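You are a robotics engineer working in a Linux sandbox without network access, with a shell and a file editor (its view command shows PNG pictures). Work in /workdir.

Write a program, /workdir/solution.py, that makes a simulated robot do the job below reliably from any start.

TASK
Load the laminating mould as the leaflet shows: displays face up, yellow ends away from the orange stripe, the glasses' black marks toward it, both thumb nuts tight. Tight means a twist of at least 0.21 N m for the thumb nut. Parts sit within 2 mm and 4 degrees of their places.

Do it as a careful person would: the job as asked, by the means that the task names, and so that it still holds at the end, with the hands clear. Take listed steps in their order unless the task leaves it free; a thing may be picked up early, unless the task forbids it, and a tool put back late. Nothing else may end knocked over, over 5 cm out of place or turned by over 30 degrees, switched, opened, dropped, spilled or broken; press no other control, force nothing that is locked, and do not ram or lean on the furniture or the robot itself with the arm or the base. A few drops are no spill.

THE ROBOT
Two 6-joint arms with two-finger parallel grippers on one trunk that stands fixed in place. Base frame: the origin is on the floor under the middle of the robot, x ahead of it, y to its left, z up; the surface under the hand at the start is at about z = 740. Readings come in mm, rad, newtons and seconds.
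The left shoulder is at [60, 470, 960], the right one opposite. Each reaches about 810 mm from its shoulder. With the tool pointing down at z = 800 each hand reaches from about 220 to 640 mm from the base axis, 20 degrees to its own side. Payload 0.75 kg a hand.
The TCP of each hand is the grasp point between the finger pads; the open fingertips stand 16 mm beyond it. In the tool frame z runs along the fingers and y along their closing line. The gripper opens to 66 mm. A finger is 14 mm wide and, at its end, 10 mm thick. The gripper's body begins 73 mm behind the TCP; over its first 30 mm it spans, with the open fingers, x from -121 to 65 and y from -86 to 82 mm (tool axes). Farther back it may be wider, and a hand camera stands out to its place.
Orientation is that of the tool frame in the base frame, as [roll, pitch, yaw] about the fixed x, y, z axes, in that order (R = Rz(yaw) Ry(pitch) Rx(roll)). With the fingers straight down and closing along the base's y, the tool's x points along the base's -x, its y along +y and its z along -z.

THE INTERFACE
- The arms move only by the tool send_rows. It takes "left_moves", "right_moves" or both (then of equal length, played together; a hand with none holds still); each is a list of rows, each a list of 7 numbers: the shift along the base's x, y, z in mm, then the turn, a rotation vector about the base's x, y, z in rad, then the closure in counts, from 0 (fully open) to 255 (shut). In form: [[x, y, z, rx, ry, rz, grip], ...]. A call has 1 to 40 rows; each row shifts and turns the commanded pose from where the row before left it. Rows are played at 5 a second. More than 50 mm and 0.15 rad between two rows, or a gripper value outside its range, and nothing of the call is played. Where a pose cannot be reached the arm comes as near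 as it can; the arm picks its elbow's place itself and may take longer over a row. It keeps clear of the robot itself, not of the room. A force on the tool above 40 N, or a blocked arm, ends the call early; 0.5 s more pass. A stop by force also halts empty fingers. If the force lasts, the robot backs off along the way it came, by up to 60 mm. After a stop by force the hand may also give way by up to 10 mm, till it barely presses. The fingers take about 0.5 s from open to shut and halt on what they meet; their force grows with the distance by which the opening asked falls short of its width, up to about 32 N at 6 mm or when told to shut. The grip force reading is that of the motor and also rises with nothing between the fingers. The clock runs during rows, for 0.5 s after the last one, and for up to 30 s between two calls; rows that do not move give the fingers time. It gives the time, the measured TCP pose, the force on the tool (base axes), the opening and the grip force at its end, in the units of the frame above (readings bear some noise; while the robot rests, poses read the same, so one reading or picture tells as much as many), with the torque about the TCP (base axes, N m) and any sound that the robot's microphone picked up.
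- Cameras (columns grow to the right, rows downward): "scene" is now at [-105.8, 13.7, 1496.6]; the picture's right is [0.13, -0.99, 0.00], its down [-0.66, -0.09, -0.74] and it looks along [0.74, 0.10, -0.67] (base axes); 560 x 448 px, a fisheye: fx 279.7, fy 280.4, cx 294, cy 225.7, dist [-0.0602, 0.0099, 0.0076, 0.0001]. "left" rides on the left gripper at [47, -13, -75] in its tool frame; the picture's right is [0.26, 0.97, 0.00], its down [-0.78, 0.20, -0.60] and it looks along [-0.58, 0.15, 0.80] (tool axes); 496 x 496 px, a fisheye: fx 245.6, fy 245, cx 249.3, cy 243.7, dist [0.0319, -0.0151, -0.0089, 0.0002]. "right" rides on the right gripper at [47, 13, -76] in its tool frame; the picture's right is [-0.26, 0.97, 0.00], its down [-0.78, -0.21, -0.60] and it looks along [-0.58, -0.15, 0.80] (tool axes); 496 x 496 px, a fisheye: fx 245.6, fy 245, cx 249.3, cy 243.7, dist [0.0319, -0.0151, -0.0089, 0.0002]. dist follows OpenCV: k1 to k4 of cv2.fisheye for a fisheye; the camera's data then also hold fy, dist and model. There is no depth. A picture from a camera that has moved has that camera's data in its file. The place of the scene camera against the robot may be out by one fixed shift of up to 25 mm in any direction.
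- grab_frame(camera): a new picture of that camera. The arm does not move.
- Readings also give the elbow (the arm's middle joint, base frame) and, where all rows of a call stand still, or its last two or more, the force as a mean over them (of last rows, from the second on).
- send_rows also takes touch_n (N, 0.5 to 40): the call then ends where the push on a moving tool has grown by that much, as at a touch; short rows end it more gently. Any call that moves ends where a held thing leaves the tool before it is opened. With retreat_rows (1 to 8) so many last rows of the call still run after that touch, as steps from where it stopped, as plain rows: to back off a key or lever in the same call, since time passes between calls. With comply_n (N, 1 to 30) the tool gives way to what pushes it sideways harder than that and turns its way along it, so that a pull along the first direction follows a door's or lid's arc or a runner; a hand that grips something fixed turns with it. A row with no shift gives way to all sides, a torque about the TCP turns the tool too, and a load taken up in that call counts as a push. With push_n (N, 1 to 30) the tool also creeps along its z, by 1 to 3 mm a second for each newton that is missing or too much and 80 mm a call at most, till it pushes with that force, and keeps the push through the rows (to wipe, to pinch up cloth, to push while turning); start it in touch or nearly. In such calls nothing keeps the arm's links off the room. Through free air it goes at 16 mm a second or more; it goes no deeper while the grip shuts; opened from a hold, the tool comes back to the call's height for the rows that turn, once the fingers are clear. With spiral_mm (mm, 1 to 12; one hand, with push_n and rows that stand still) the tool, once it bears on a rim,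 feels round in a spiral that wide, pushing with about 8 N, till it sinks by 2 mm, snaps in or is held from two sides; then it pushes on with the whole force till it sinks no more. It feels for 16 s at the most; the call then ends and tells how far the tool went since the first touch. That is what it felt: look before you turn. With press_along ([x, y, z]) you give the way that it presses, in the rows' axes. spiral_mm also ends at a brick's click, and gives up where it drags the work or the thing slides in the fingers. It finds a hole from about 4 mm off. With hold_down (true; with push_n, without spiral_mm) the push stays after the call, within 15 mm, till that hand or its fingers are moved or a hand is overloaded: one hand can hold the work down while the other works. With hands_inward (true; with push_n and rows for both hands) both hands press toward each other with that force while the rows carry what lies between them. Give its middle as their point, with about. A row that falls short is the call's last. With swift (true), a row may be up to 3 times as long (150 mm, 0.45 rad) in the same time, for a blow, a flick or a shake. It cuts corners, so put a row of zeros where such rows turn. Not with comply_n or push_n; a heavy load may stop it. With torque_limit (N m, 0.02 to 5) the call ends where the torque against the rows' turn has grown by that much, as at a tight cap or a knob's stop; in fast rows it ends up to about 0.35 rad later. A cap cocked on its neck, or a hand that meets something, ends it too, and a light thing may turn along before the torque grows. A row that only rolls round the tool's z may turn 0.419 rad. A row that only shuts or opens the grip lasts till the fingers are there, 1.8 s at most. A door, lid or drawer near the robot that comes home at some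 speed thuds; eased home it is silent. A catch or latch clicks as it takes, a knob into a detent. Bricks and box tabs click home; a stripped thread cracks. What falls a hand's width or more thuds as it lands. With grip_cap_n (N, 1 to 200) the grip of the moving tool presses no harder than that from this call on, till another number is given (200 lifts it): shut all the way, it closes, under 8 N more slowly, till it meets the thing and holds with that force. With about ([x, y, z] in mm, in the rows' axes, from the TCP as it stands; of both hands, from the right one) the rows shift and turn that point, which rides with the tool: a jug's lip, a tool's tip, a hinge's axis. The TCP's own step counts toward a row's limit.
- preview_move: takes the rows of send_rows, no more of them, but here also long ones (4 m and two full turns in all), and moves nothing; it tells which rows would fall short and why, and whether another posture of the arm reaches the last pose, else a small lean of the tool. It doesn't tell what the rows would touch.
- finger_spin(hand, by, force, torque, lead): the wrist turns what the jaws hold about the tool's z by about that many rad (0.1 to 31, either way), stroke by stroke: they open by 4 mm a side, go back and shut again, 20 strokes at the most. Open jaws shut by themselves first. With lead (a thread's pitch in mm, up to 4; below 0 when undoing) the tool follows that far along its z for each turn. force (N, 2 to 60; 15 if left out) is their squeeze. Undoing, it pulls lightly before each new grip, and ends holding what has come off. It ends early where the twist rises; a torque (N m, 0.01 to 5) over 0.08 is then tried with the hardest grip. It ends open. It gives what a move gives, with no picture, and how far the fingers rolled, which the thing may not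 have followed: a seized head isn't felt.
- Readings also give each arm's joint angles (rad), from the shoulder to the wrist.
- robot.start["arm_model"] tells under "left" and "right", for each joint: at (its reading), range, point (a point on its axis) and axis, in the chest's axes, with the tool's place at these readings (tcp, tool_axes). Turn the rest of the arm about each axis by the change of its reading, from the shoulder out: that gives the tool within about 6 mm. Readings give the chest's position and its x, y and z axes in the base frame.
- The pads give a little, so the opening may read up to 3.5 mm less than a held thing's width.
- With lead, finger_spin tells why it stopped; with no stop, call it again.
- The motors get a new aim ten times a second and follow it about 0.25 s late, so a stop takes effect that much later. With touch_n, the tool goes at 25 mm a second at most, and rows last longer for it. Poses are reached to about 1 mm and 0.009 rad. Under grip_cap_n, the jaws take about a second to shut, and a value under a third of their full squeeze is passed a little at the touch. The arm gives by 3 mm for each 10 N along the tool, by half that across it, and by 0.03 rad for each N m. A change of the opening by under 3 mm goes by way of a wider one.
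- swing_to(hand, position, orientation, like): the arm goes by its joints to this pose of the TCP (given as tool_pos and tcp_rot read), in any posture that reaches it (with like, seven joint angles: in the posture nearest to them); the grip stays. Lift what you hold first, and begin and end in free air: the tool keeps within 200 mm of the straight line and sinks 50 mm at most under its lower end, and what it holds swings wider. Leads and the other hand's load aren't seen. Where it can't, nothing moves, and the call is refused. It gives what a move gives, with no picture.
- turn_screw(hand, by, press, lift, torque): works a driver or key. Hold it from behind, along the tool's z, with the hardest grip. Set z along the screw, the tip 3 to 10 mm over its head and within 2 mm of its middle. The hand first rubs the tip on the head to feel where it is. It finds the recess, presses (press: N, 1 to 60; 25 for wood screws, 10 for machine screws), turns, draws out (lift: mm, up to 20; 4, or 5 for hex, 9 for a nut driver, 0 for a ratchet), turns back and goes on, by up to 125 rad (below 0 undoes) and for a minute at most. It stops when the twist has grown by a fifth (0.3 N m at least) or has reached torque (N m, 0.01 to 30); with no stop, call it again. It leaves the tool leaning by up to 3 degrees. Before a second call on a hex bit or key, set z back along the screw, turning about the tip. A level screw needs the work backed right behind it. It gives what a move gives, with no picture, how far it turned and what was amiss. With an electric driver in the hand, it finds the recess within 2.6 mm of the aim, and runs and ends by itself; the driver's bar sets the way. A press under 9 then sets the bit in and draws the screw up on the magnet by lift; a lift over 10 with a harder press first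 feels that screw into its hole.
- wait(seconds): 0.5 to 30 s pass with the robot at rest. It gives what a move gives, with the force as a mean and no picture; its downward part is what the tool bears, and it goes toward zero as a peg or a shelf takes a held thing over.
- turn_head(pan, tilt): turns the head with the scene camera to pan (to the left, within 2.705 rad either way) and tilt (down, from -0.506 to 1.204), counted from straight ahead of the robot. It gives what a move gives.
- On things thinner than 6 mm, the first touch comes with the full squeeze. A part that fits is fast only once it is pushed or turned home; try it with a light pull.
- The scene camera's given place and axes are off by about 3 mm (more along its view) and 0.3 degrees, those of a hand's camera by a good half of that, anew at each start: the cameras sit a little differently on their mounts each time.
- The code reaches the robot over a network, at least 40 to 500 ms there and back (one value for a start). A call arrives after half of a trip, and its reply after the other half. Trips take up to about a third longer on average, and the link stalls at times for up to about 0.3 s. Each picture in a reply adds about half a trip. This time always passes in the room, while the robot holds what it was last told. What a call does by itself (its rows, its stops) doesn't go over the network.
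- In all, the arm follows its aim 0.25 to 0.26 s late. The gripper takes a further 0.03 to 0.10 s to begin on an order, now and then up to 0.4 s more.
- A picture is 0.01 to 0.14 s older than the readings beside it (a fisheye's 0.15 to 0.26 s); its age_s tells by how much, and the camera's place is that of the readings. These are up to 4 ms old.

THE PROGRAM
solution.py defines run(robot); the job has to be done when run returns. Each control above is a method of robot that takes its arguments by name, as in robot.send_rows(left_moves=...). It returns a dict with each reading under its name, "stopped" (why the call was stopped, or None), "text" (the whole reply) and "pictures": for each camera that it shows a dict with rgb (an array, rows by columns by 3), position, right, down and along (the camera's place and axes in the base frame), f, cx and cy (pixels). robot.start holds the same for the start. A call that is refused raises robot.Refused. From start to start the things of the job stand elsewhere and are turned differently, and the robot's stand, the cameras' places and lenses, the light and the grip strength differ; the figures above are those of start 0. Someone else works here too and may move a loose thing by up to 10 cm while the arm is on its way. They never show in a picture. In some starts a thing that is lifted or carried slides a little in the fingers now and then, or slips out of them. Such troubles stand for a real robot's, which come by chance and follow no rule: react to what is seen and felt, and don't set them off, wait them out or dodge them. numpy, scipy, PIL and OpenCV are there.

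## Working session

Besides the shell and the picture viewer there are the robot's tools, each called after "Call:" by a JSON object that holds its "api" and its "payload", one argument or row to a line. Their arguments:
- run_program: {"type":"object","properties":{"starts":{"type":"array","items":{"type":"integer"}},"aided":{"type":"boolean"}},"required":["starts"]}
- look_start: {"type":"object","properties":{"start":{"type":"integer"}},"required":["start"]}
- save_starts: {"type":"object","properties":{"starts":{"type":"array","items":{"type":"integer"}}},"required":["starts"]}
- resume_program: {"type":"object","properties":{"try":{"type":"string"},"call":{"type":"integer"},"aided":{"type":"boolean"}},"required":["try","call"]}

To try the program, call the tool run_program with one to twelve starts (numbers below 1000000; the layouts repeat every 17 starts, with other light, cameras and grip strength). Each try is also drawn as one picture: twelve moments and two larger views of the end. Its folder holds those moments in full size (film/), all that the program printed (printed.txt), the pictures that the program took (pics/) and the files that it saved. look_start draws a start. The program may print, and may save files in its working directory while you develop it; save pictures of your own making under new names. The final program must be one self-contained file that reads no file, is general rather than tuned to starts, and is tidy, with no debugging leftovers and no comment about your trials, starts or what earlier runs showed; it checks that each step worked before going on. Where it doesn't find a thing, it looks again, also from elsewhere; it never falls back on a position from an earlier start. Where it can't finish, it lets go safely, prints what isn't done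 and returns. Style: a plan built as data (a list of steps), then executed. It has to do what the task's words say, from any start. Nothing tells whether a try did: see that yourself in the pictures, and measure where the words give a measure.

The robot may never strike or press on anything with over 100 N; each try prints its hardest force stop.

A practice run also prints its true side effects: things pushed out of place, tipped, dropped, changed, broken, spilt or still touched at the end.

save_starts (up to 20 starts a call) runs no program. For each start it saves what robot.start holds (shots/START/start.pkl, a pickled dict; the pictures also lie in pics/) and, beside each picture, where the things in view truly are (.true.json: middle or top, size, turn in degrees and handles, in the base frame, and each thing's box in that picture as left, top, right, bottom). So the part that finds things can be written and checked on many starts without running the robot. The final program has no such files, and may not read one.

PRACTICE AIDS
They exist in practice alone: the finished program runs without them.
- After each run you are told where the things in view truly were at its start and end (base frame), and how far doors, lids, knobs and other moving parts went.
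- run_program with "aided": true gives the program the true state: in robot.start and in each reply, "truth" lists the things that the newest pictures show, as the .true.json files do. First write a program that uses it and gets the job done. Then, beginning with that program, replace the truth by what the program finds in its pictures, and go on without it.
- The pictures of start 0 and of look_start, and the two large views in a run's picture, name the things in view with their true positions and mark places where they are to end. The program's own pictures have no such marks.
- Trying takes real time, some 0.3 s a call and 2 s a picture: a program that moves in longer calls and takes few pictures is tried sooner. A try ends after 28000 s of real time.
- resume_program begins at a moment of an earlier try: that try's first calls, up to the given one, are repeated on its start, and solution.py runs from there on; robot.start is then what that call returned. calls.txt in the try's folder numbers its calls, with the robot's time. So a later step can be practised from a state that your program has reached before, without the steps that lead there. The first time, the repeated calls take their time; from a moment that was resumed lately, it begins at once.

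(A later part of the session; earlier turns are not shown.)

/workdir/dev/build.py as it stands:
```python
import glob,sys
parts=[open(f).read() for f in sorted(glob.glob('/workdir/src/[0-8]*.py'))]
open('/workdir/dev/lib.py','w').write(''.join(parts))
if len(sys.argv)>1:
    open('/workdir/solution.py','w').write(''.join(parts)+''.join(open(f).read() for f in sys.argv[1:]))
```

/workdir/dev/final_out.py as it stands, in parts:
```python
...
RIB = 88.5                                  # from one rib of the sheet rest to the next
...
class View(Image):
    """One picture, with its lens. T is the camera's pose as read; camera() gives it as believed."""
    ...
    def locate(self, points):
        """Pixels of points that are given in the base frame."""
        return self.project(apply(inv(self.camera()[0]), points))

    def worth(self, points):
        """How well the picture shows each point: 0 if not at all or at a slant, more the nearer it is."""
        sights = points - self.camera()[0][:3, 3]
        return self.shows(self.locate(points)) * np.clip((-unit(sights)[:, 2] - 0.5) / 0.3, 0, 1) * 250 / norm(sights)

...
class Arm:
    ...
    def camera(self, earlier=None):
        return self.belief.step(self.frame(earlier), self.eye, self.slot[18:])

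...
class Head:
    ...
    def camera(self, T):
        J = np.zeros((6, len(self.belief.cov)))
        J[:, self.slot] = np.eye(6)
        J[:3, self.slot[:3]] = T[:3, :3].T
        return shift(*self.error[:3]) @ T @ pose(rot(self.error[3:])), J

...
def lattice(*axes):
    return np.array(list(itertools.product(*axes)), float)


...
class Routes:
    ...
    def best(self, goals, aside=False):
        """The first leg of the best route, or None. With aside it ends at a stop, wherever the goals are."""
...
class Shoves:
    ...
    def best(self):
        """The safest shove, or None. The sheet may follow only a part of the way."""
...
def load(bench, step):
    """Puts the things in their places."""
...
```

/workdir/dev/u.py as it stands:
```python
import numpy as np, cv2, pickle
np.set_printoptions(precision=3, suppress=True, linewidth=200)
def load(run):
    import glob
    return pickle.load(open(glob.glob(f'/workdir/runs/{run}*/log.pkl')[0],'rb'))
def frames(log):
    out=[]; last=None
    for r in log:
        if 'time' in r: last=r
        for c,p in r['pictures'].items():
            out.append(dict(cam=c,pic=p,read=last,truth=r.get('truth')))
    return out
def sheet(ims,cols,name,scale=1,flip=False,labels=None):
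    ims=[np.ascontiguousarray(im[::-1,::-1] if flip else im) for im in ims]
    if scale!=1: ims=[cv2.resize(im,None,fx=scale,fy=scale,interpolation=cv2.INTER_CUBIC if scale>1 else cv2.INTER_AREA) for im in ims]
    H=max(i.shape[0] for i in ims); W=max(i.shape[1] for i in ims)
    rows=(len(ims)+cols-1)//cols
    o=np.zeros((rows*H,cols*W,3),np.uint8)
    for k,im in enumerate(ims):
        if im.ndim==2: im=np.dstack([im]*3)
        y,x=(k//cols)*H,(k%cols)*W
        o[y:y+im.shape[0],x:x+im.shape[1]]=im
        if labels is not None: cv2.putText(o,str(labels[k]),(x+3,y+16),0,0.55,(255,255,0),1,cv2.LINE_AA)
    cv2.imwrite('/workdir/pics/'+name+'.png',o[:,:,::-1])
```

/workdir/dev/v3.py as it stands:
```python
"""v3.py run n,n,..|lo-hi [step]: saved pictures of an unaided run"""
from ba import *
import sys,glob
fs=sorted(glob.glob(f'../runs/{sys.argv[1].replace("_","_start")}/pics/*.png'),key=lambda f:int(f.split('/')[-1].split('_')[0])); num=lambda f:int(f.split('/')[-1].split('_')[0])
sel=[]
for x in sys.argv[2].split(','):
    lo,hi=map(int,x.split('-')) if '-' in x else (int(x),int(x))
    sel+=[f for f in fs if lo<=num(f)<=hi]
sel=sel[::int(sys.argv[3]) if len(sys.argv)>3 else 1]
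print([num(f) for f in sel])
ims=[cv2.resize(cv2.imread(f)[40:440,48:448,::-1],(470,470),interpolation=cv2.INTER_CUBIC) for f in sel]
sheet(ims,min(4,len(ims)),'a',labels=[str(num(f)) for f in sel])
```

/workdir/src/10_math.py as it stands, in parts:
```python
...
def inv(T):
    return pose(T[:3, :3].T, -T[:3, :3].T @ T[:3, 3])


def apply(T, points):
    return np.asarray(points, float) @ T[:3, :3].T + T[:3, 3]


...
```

View /workdir/pics/a.png

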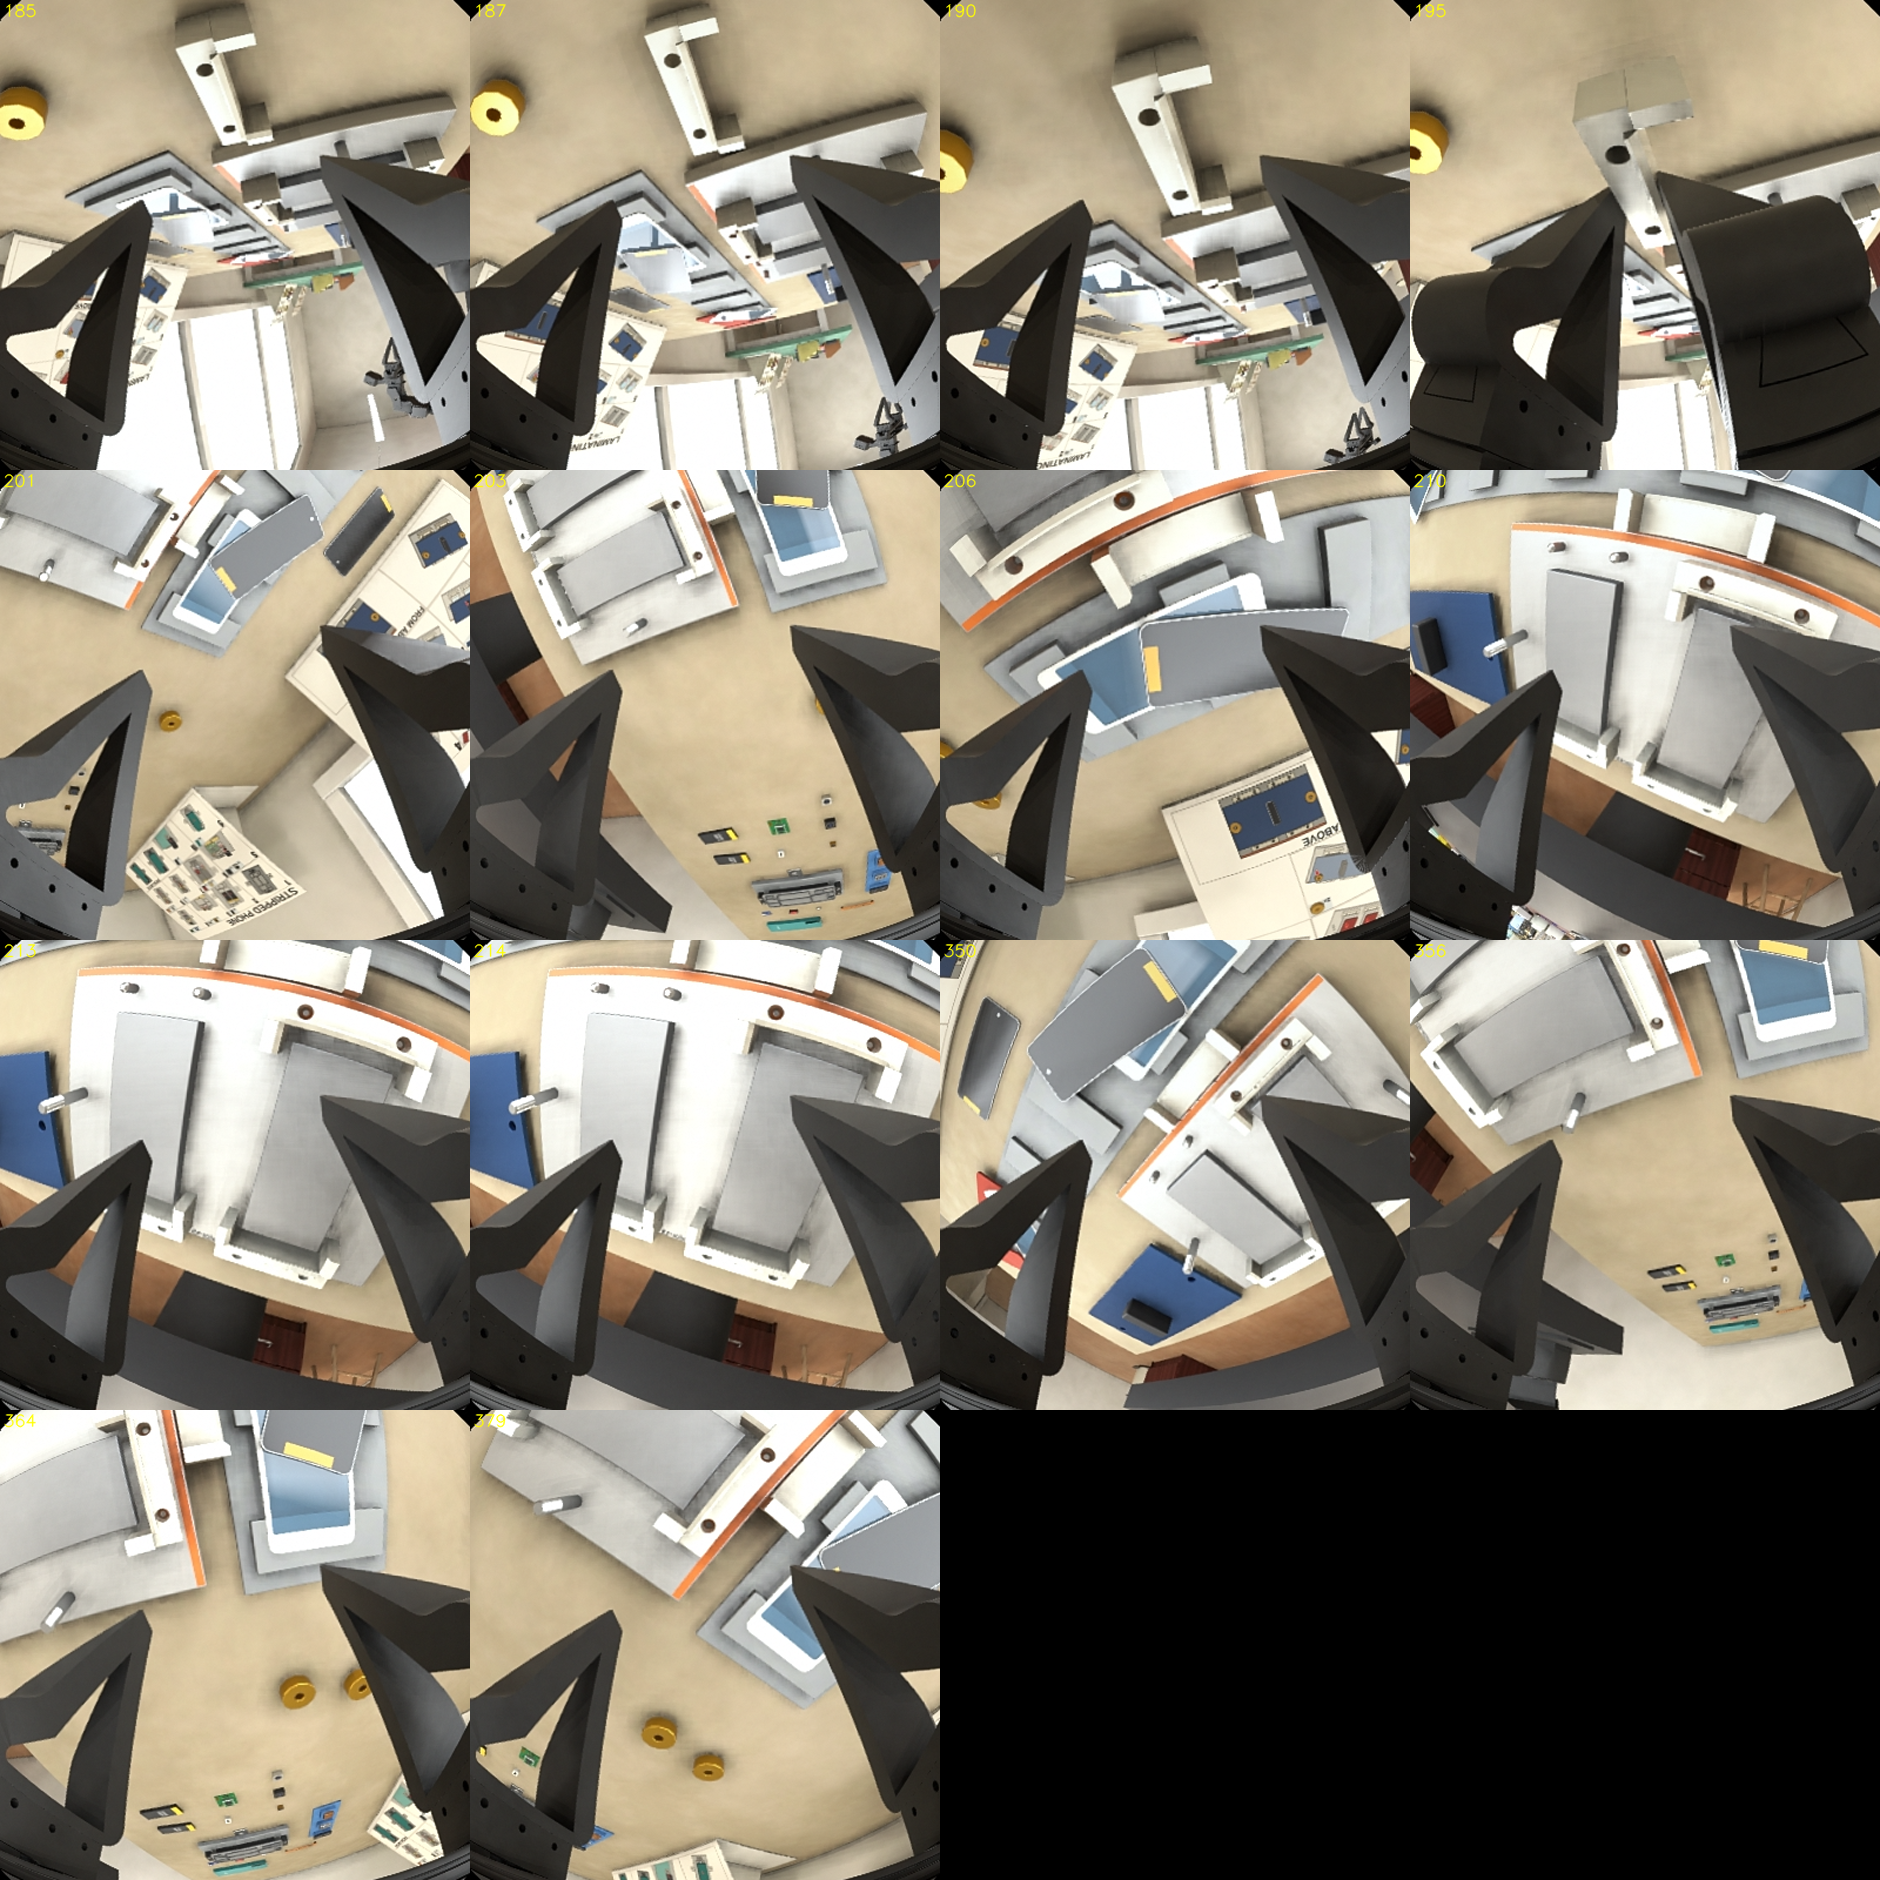

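```bash
cd /workdir/dev && ls ../runs/032_start110/pics | grep png | cut -d_ -f1 | tr '\n' ' ' | cut -c380-; python v3.py 032_110 330-800 9
```

```text
 301 306 308 311 314 317 321 323 331 333 335 342 345 347 349 355 360 363 365 367 370 373 375 381 389 391 393 397 399 401 404 406 408 413 416 420 423 425 427 431 435 438 441 443 445 447 453 456 464 466 468 475 478 480 487 489 497 500 502 509 511 519 522 524 530 532 540 543 545 553 555 557 562 565 570 572 577 580 588 590 595 597 602 604 612 614 621 623 625 632 634 637 644 646 651 653 658 660 670 672 674 681 684 686 689 691 693 701 703 705 
[331, 363, 393, 420, 445, 480, 522, 557, 595, 632, 670, 701]
```

View /workdir/pics/a.png

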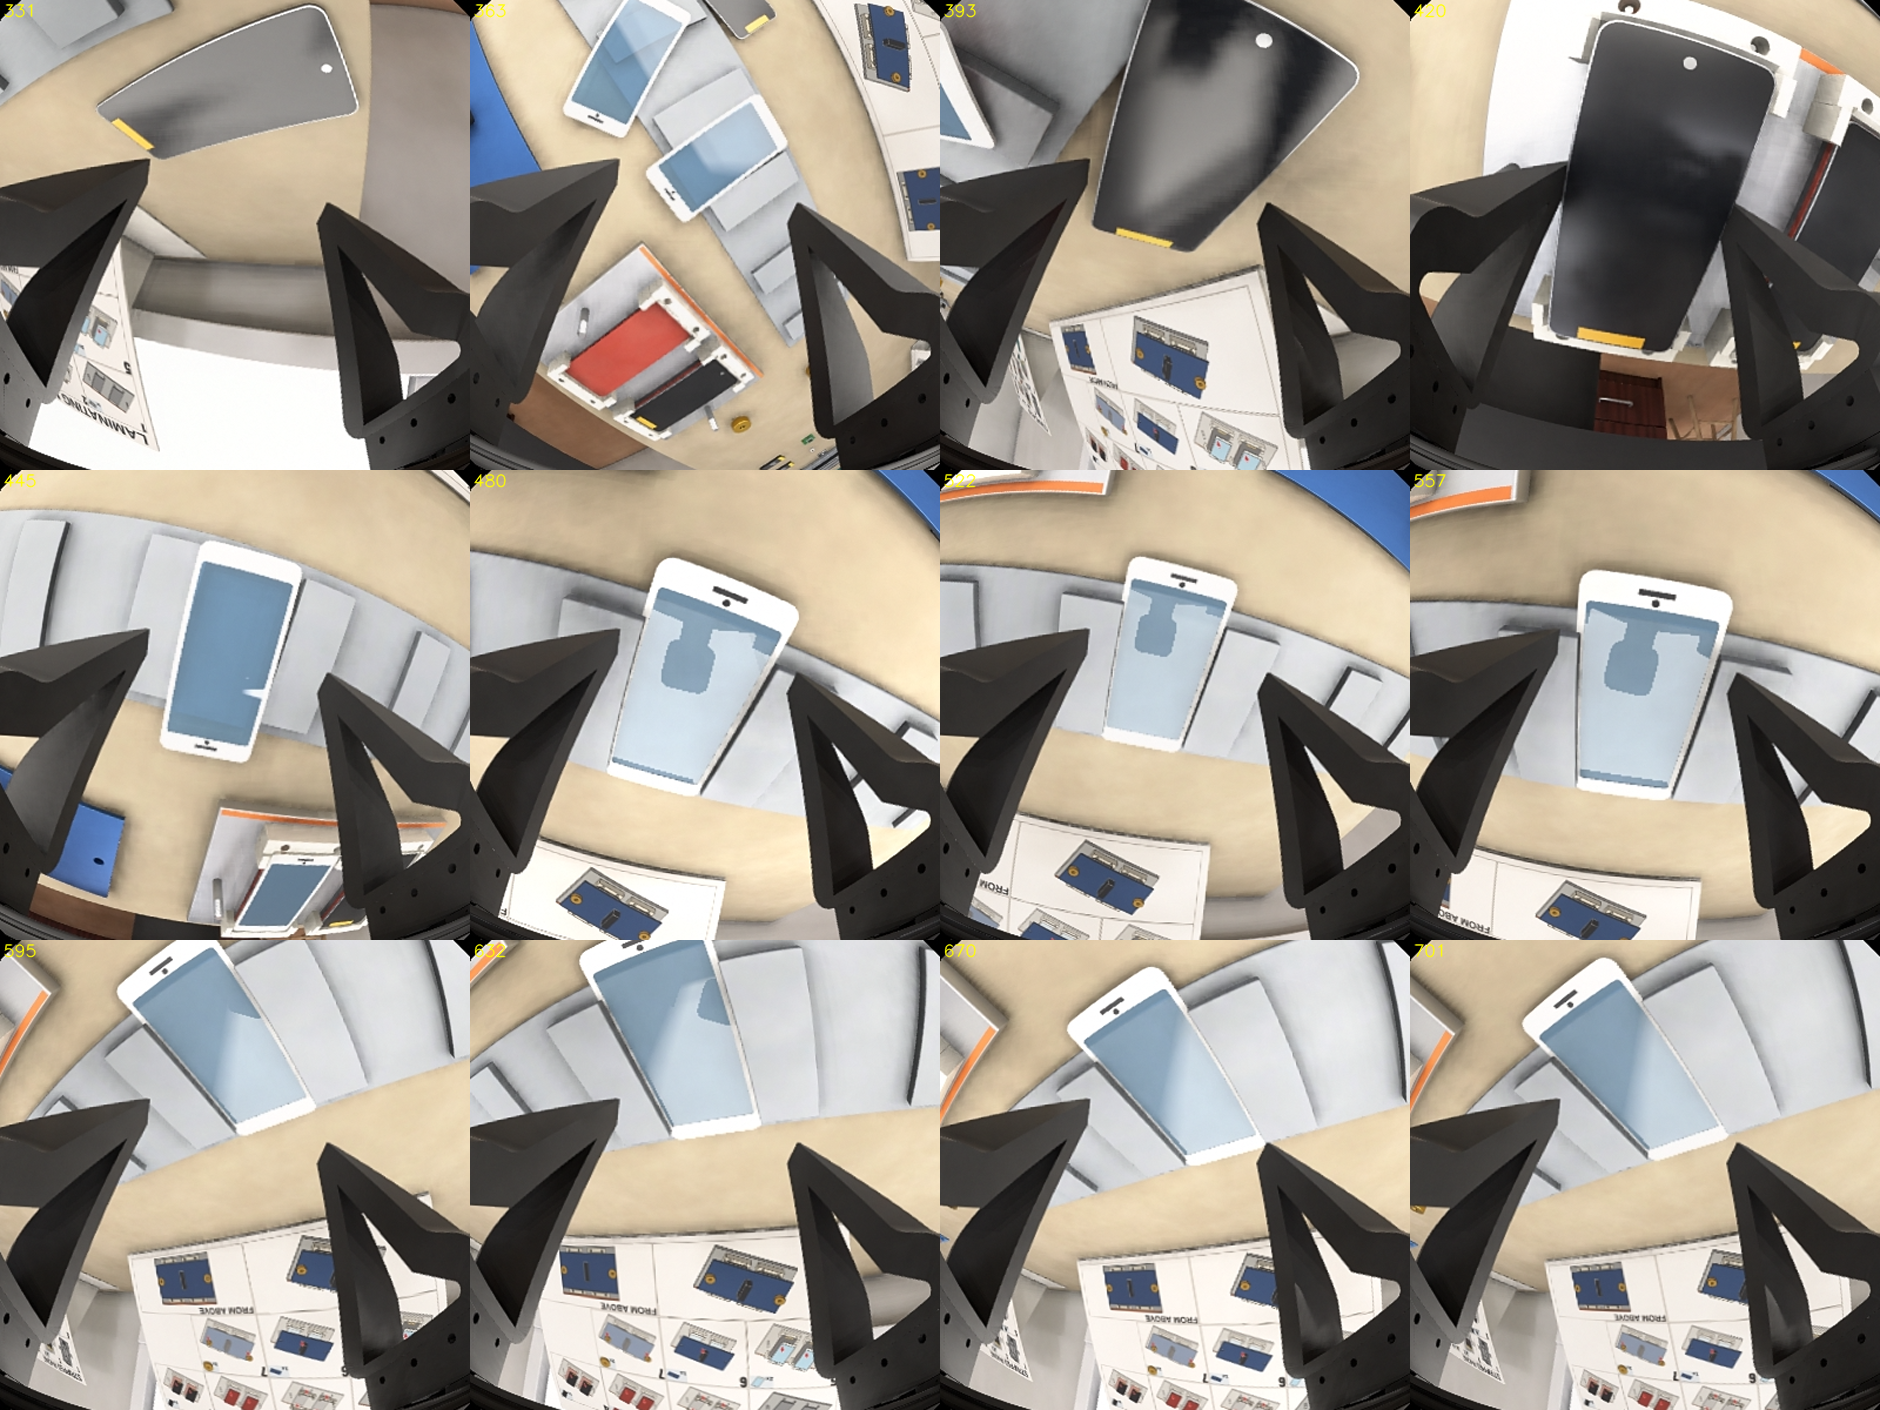

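```bash
cd /workdir/dev && python build.py && cat > t82.py <<'E'
from ba import *
import sys
ims=[]
for run in sys.argv[1:]:
    L=pickle.load(open(f'../runs/{run}/log.pkl','rb')); best=[]
    for i,(n,kw,r) in enumerate(L):
        if n=='grab_frame' and 'things' in r and kw['camera']!='scene':
            R=[T for k,T in r['things'] if k=='sheet rest']
            if not R: continue
            cam=r['cam']; v=View(r['pictures'][kw['camera']],lambda cam=cam:(cam,None))
            c=apply(inv(R[0]),cam[:3,3])
            w=v.worth(apply(R[0],lattice(np.linspace(-200,200,9),(-40,0,40),(11,)))).mean()
            best.append((w*(i>250),i,v,R[0]))
    for w,i,v,R in sorted(best,key=lambda b:-b[0])[:2]:
        x,y=np.meshgrid(np.arange(-270,270,0.3),np.arange(-65,65,0.3))
        P=apply(R,np.dstack([x,y,np.full_like(x,11)]).reshape(-1,3)).reshape(x.shape+(3,))
        im=cv2.remap(v.rgb,v.locate(P).astype(np.float32),None,cv2.INTER_CUBIC)
        for k in range(6):
            for s in (-16.5,16.5):
                u=int((RIB*(k-2.5)+s+270)/0.3); im[::6,u]=(255,0,0)
        ims.append(im); print(run,i,w,apply(inv(R),v.camera()[0][:3,3]).round())
cv2.imwrite('../pics/a.png',np.vstack(ims)[...,::-1])
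E
python t82.py 031_start93 031_start98
```

```text
031_start93 309 0.9181003204723189 [135. -10. 122.]
031_start93 314 0.9103648964644537 [136. -12. 122.]
031_start98 271 0.9260704001640518 [ 45.  56. 165.]
031_start98 256 0.9164154049993968 [-115.  -31.  119.]
```

View /workdir/pics/a.png

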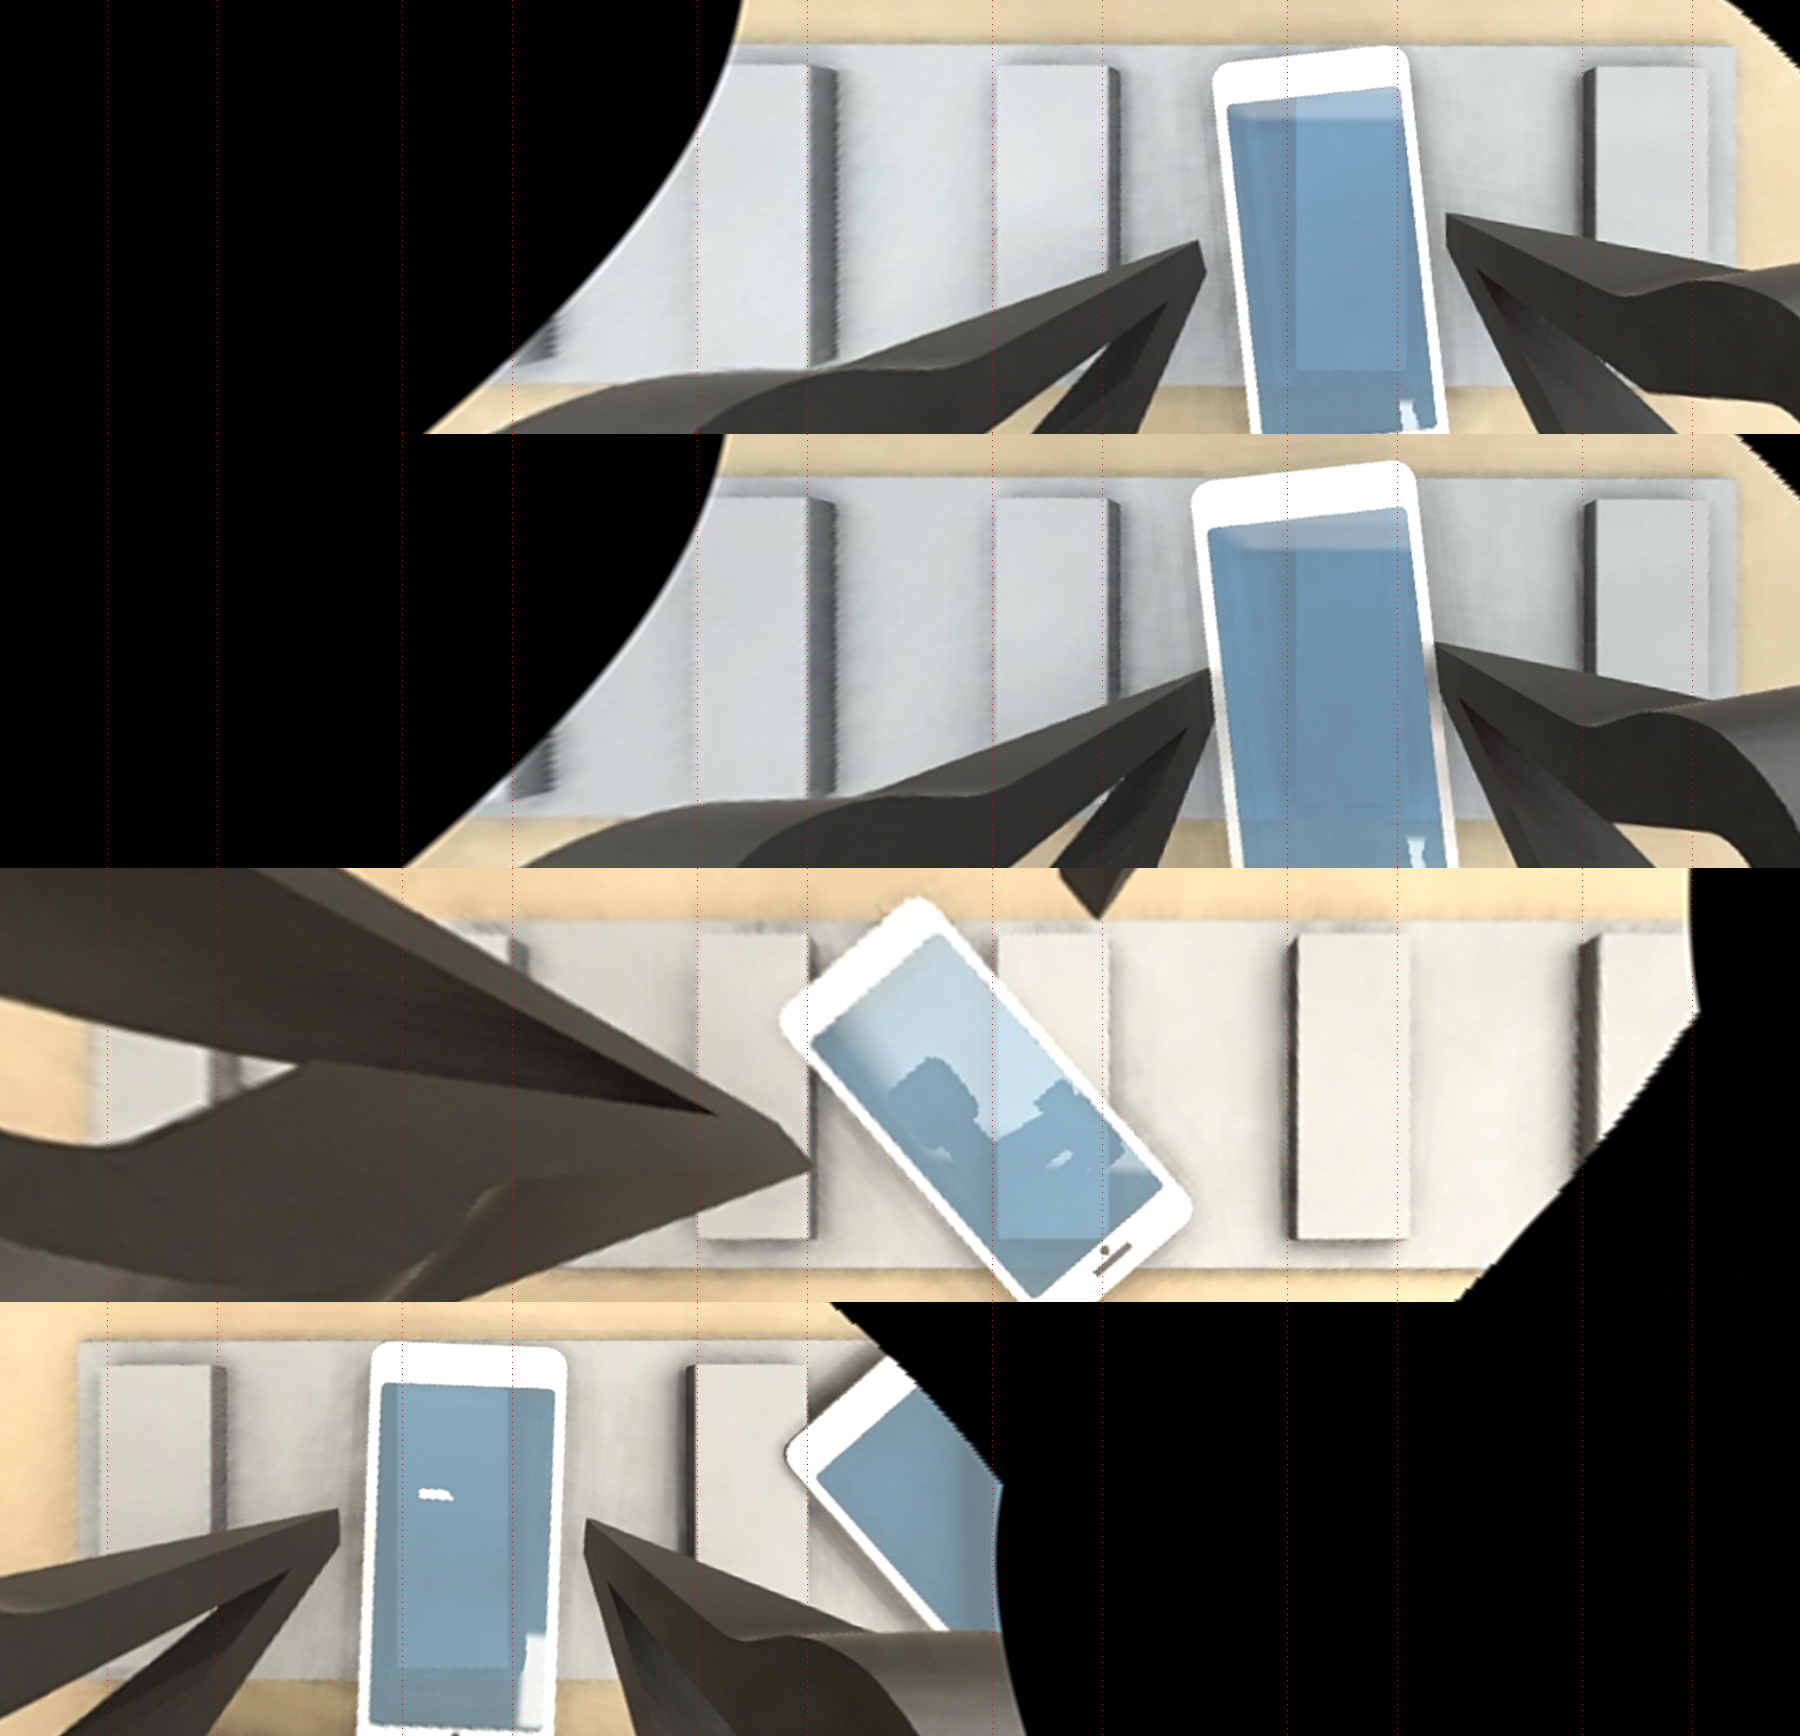

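```bash
cd /workdir/dev && python v3.py 032_110 438-500; sed -n 396,450p ../runs/032_start110/calls.txt | awk '{printf "%s %s %s; ", $1,$2,substr($4,1,4)}'
```

```text
[438, 441, 443, 445, 447, 453, 456, 464, 466, 468, 475, 478, 480, 487, 489, 497, 500]
396 1205.0 grab; 397 1207.1 send; 398 1213.6 send; 399 1215.7 send; 400 1217.4 send; 401 1226.8 send; 402 1227.0 grab; 403 1245.6 send; 404 1245.8 grab; 405 1251.8 send; 406 1253.3 send; 407 1255.0 send; 408 1257.5 send; 409 1259.0 send; 410 1261.5 send; 411 1263.3 send; 412 1263.5 grab; 413 1275.2 send; 414 1275.3 grab; 415 1286.8 send; 416 1287.0 grab; 417 1292.8 send; 418 1294.3 send; 419 1296.9 send; 420 1298.4 send; 421 1300.9 send; 422 1302.6 send; 423 1302.8 grab; 424 1319.1 send; 425 1319.3 grab; 426 1334.5 send; 427 1334.7 grab; 428 1336.5 send; 429 1337.9 send; 430 1339.8 send; 431 1341.3 send; 432 1343.2 send; 433 1356.9 send; 434 1357.1 grab; 435 1371.7 send; 436 1371.9 grab; 437 1377.4 send; 438 1378.9 send; 439 1380.6 send; 440 1382.7 send; 441 1384.2 send; 442 1386.7 send; 443 1388.4 send; 444 1388.6 grab; 445 1404.9 send; 446 1405.1 grab; 447 1419.0 send; 448 1419.2 grab; 449 1420.9 send; 450 1422.4 send; 
```

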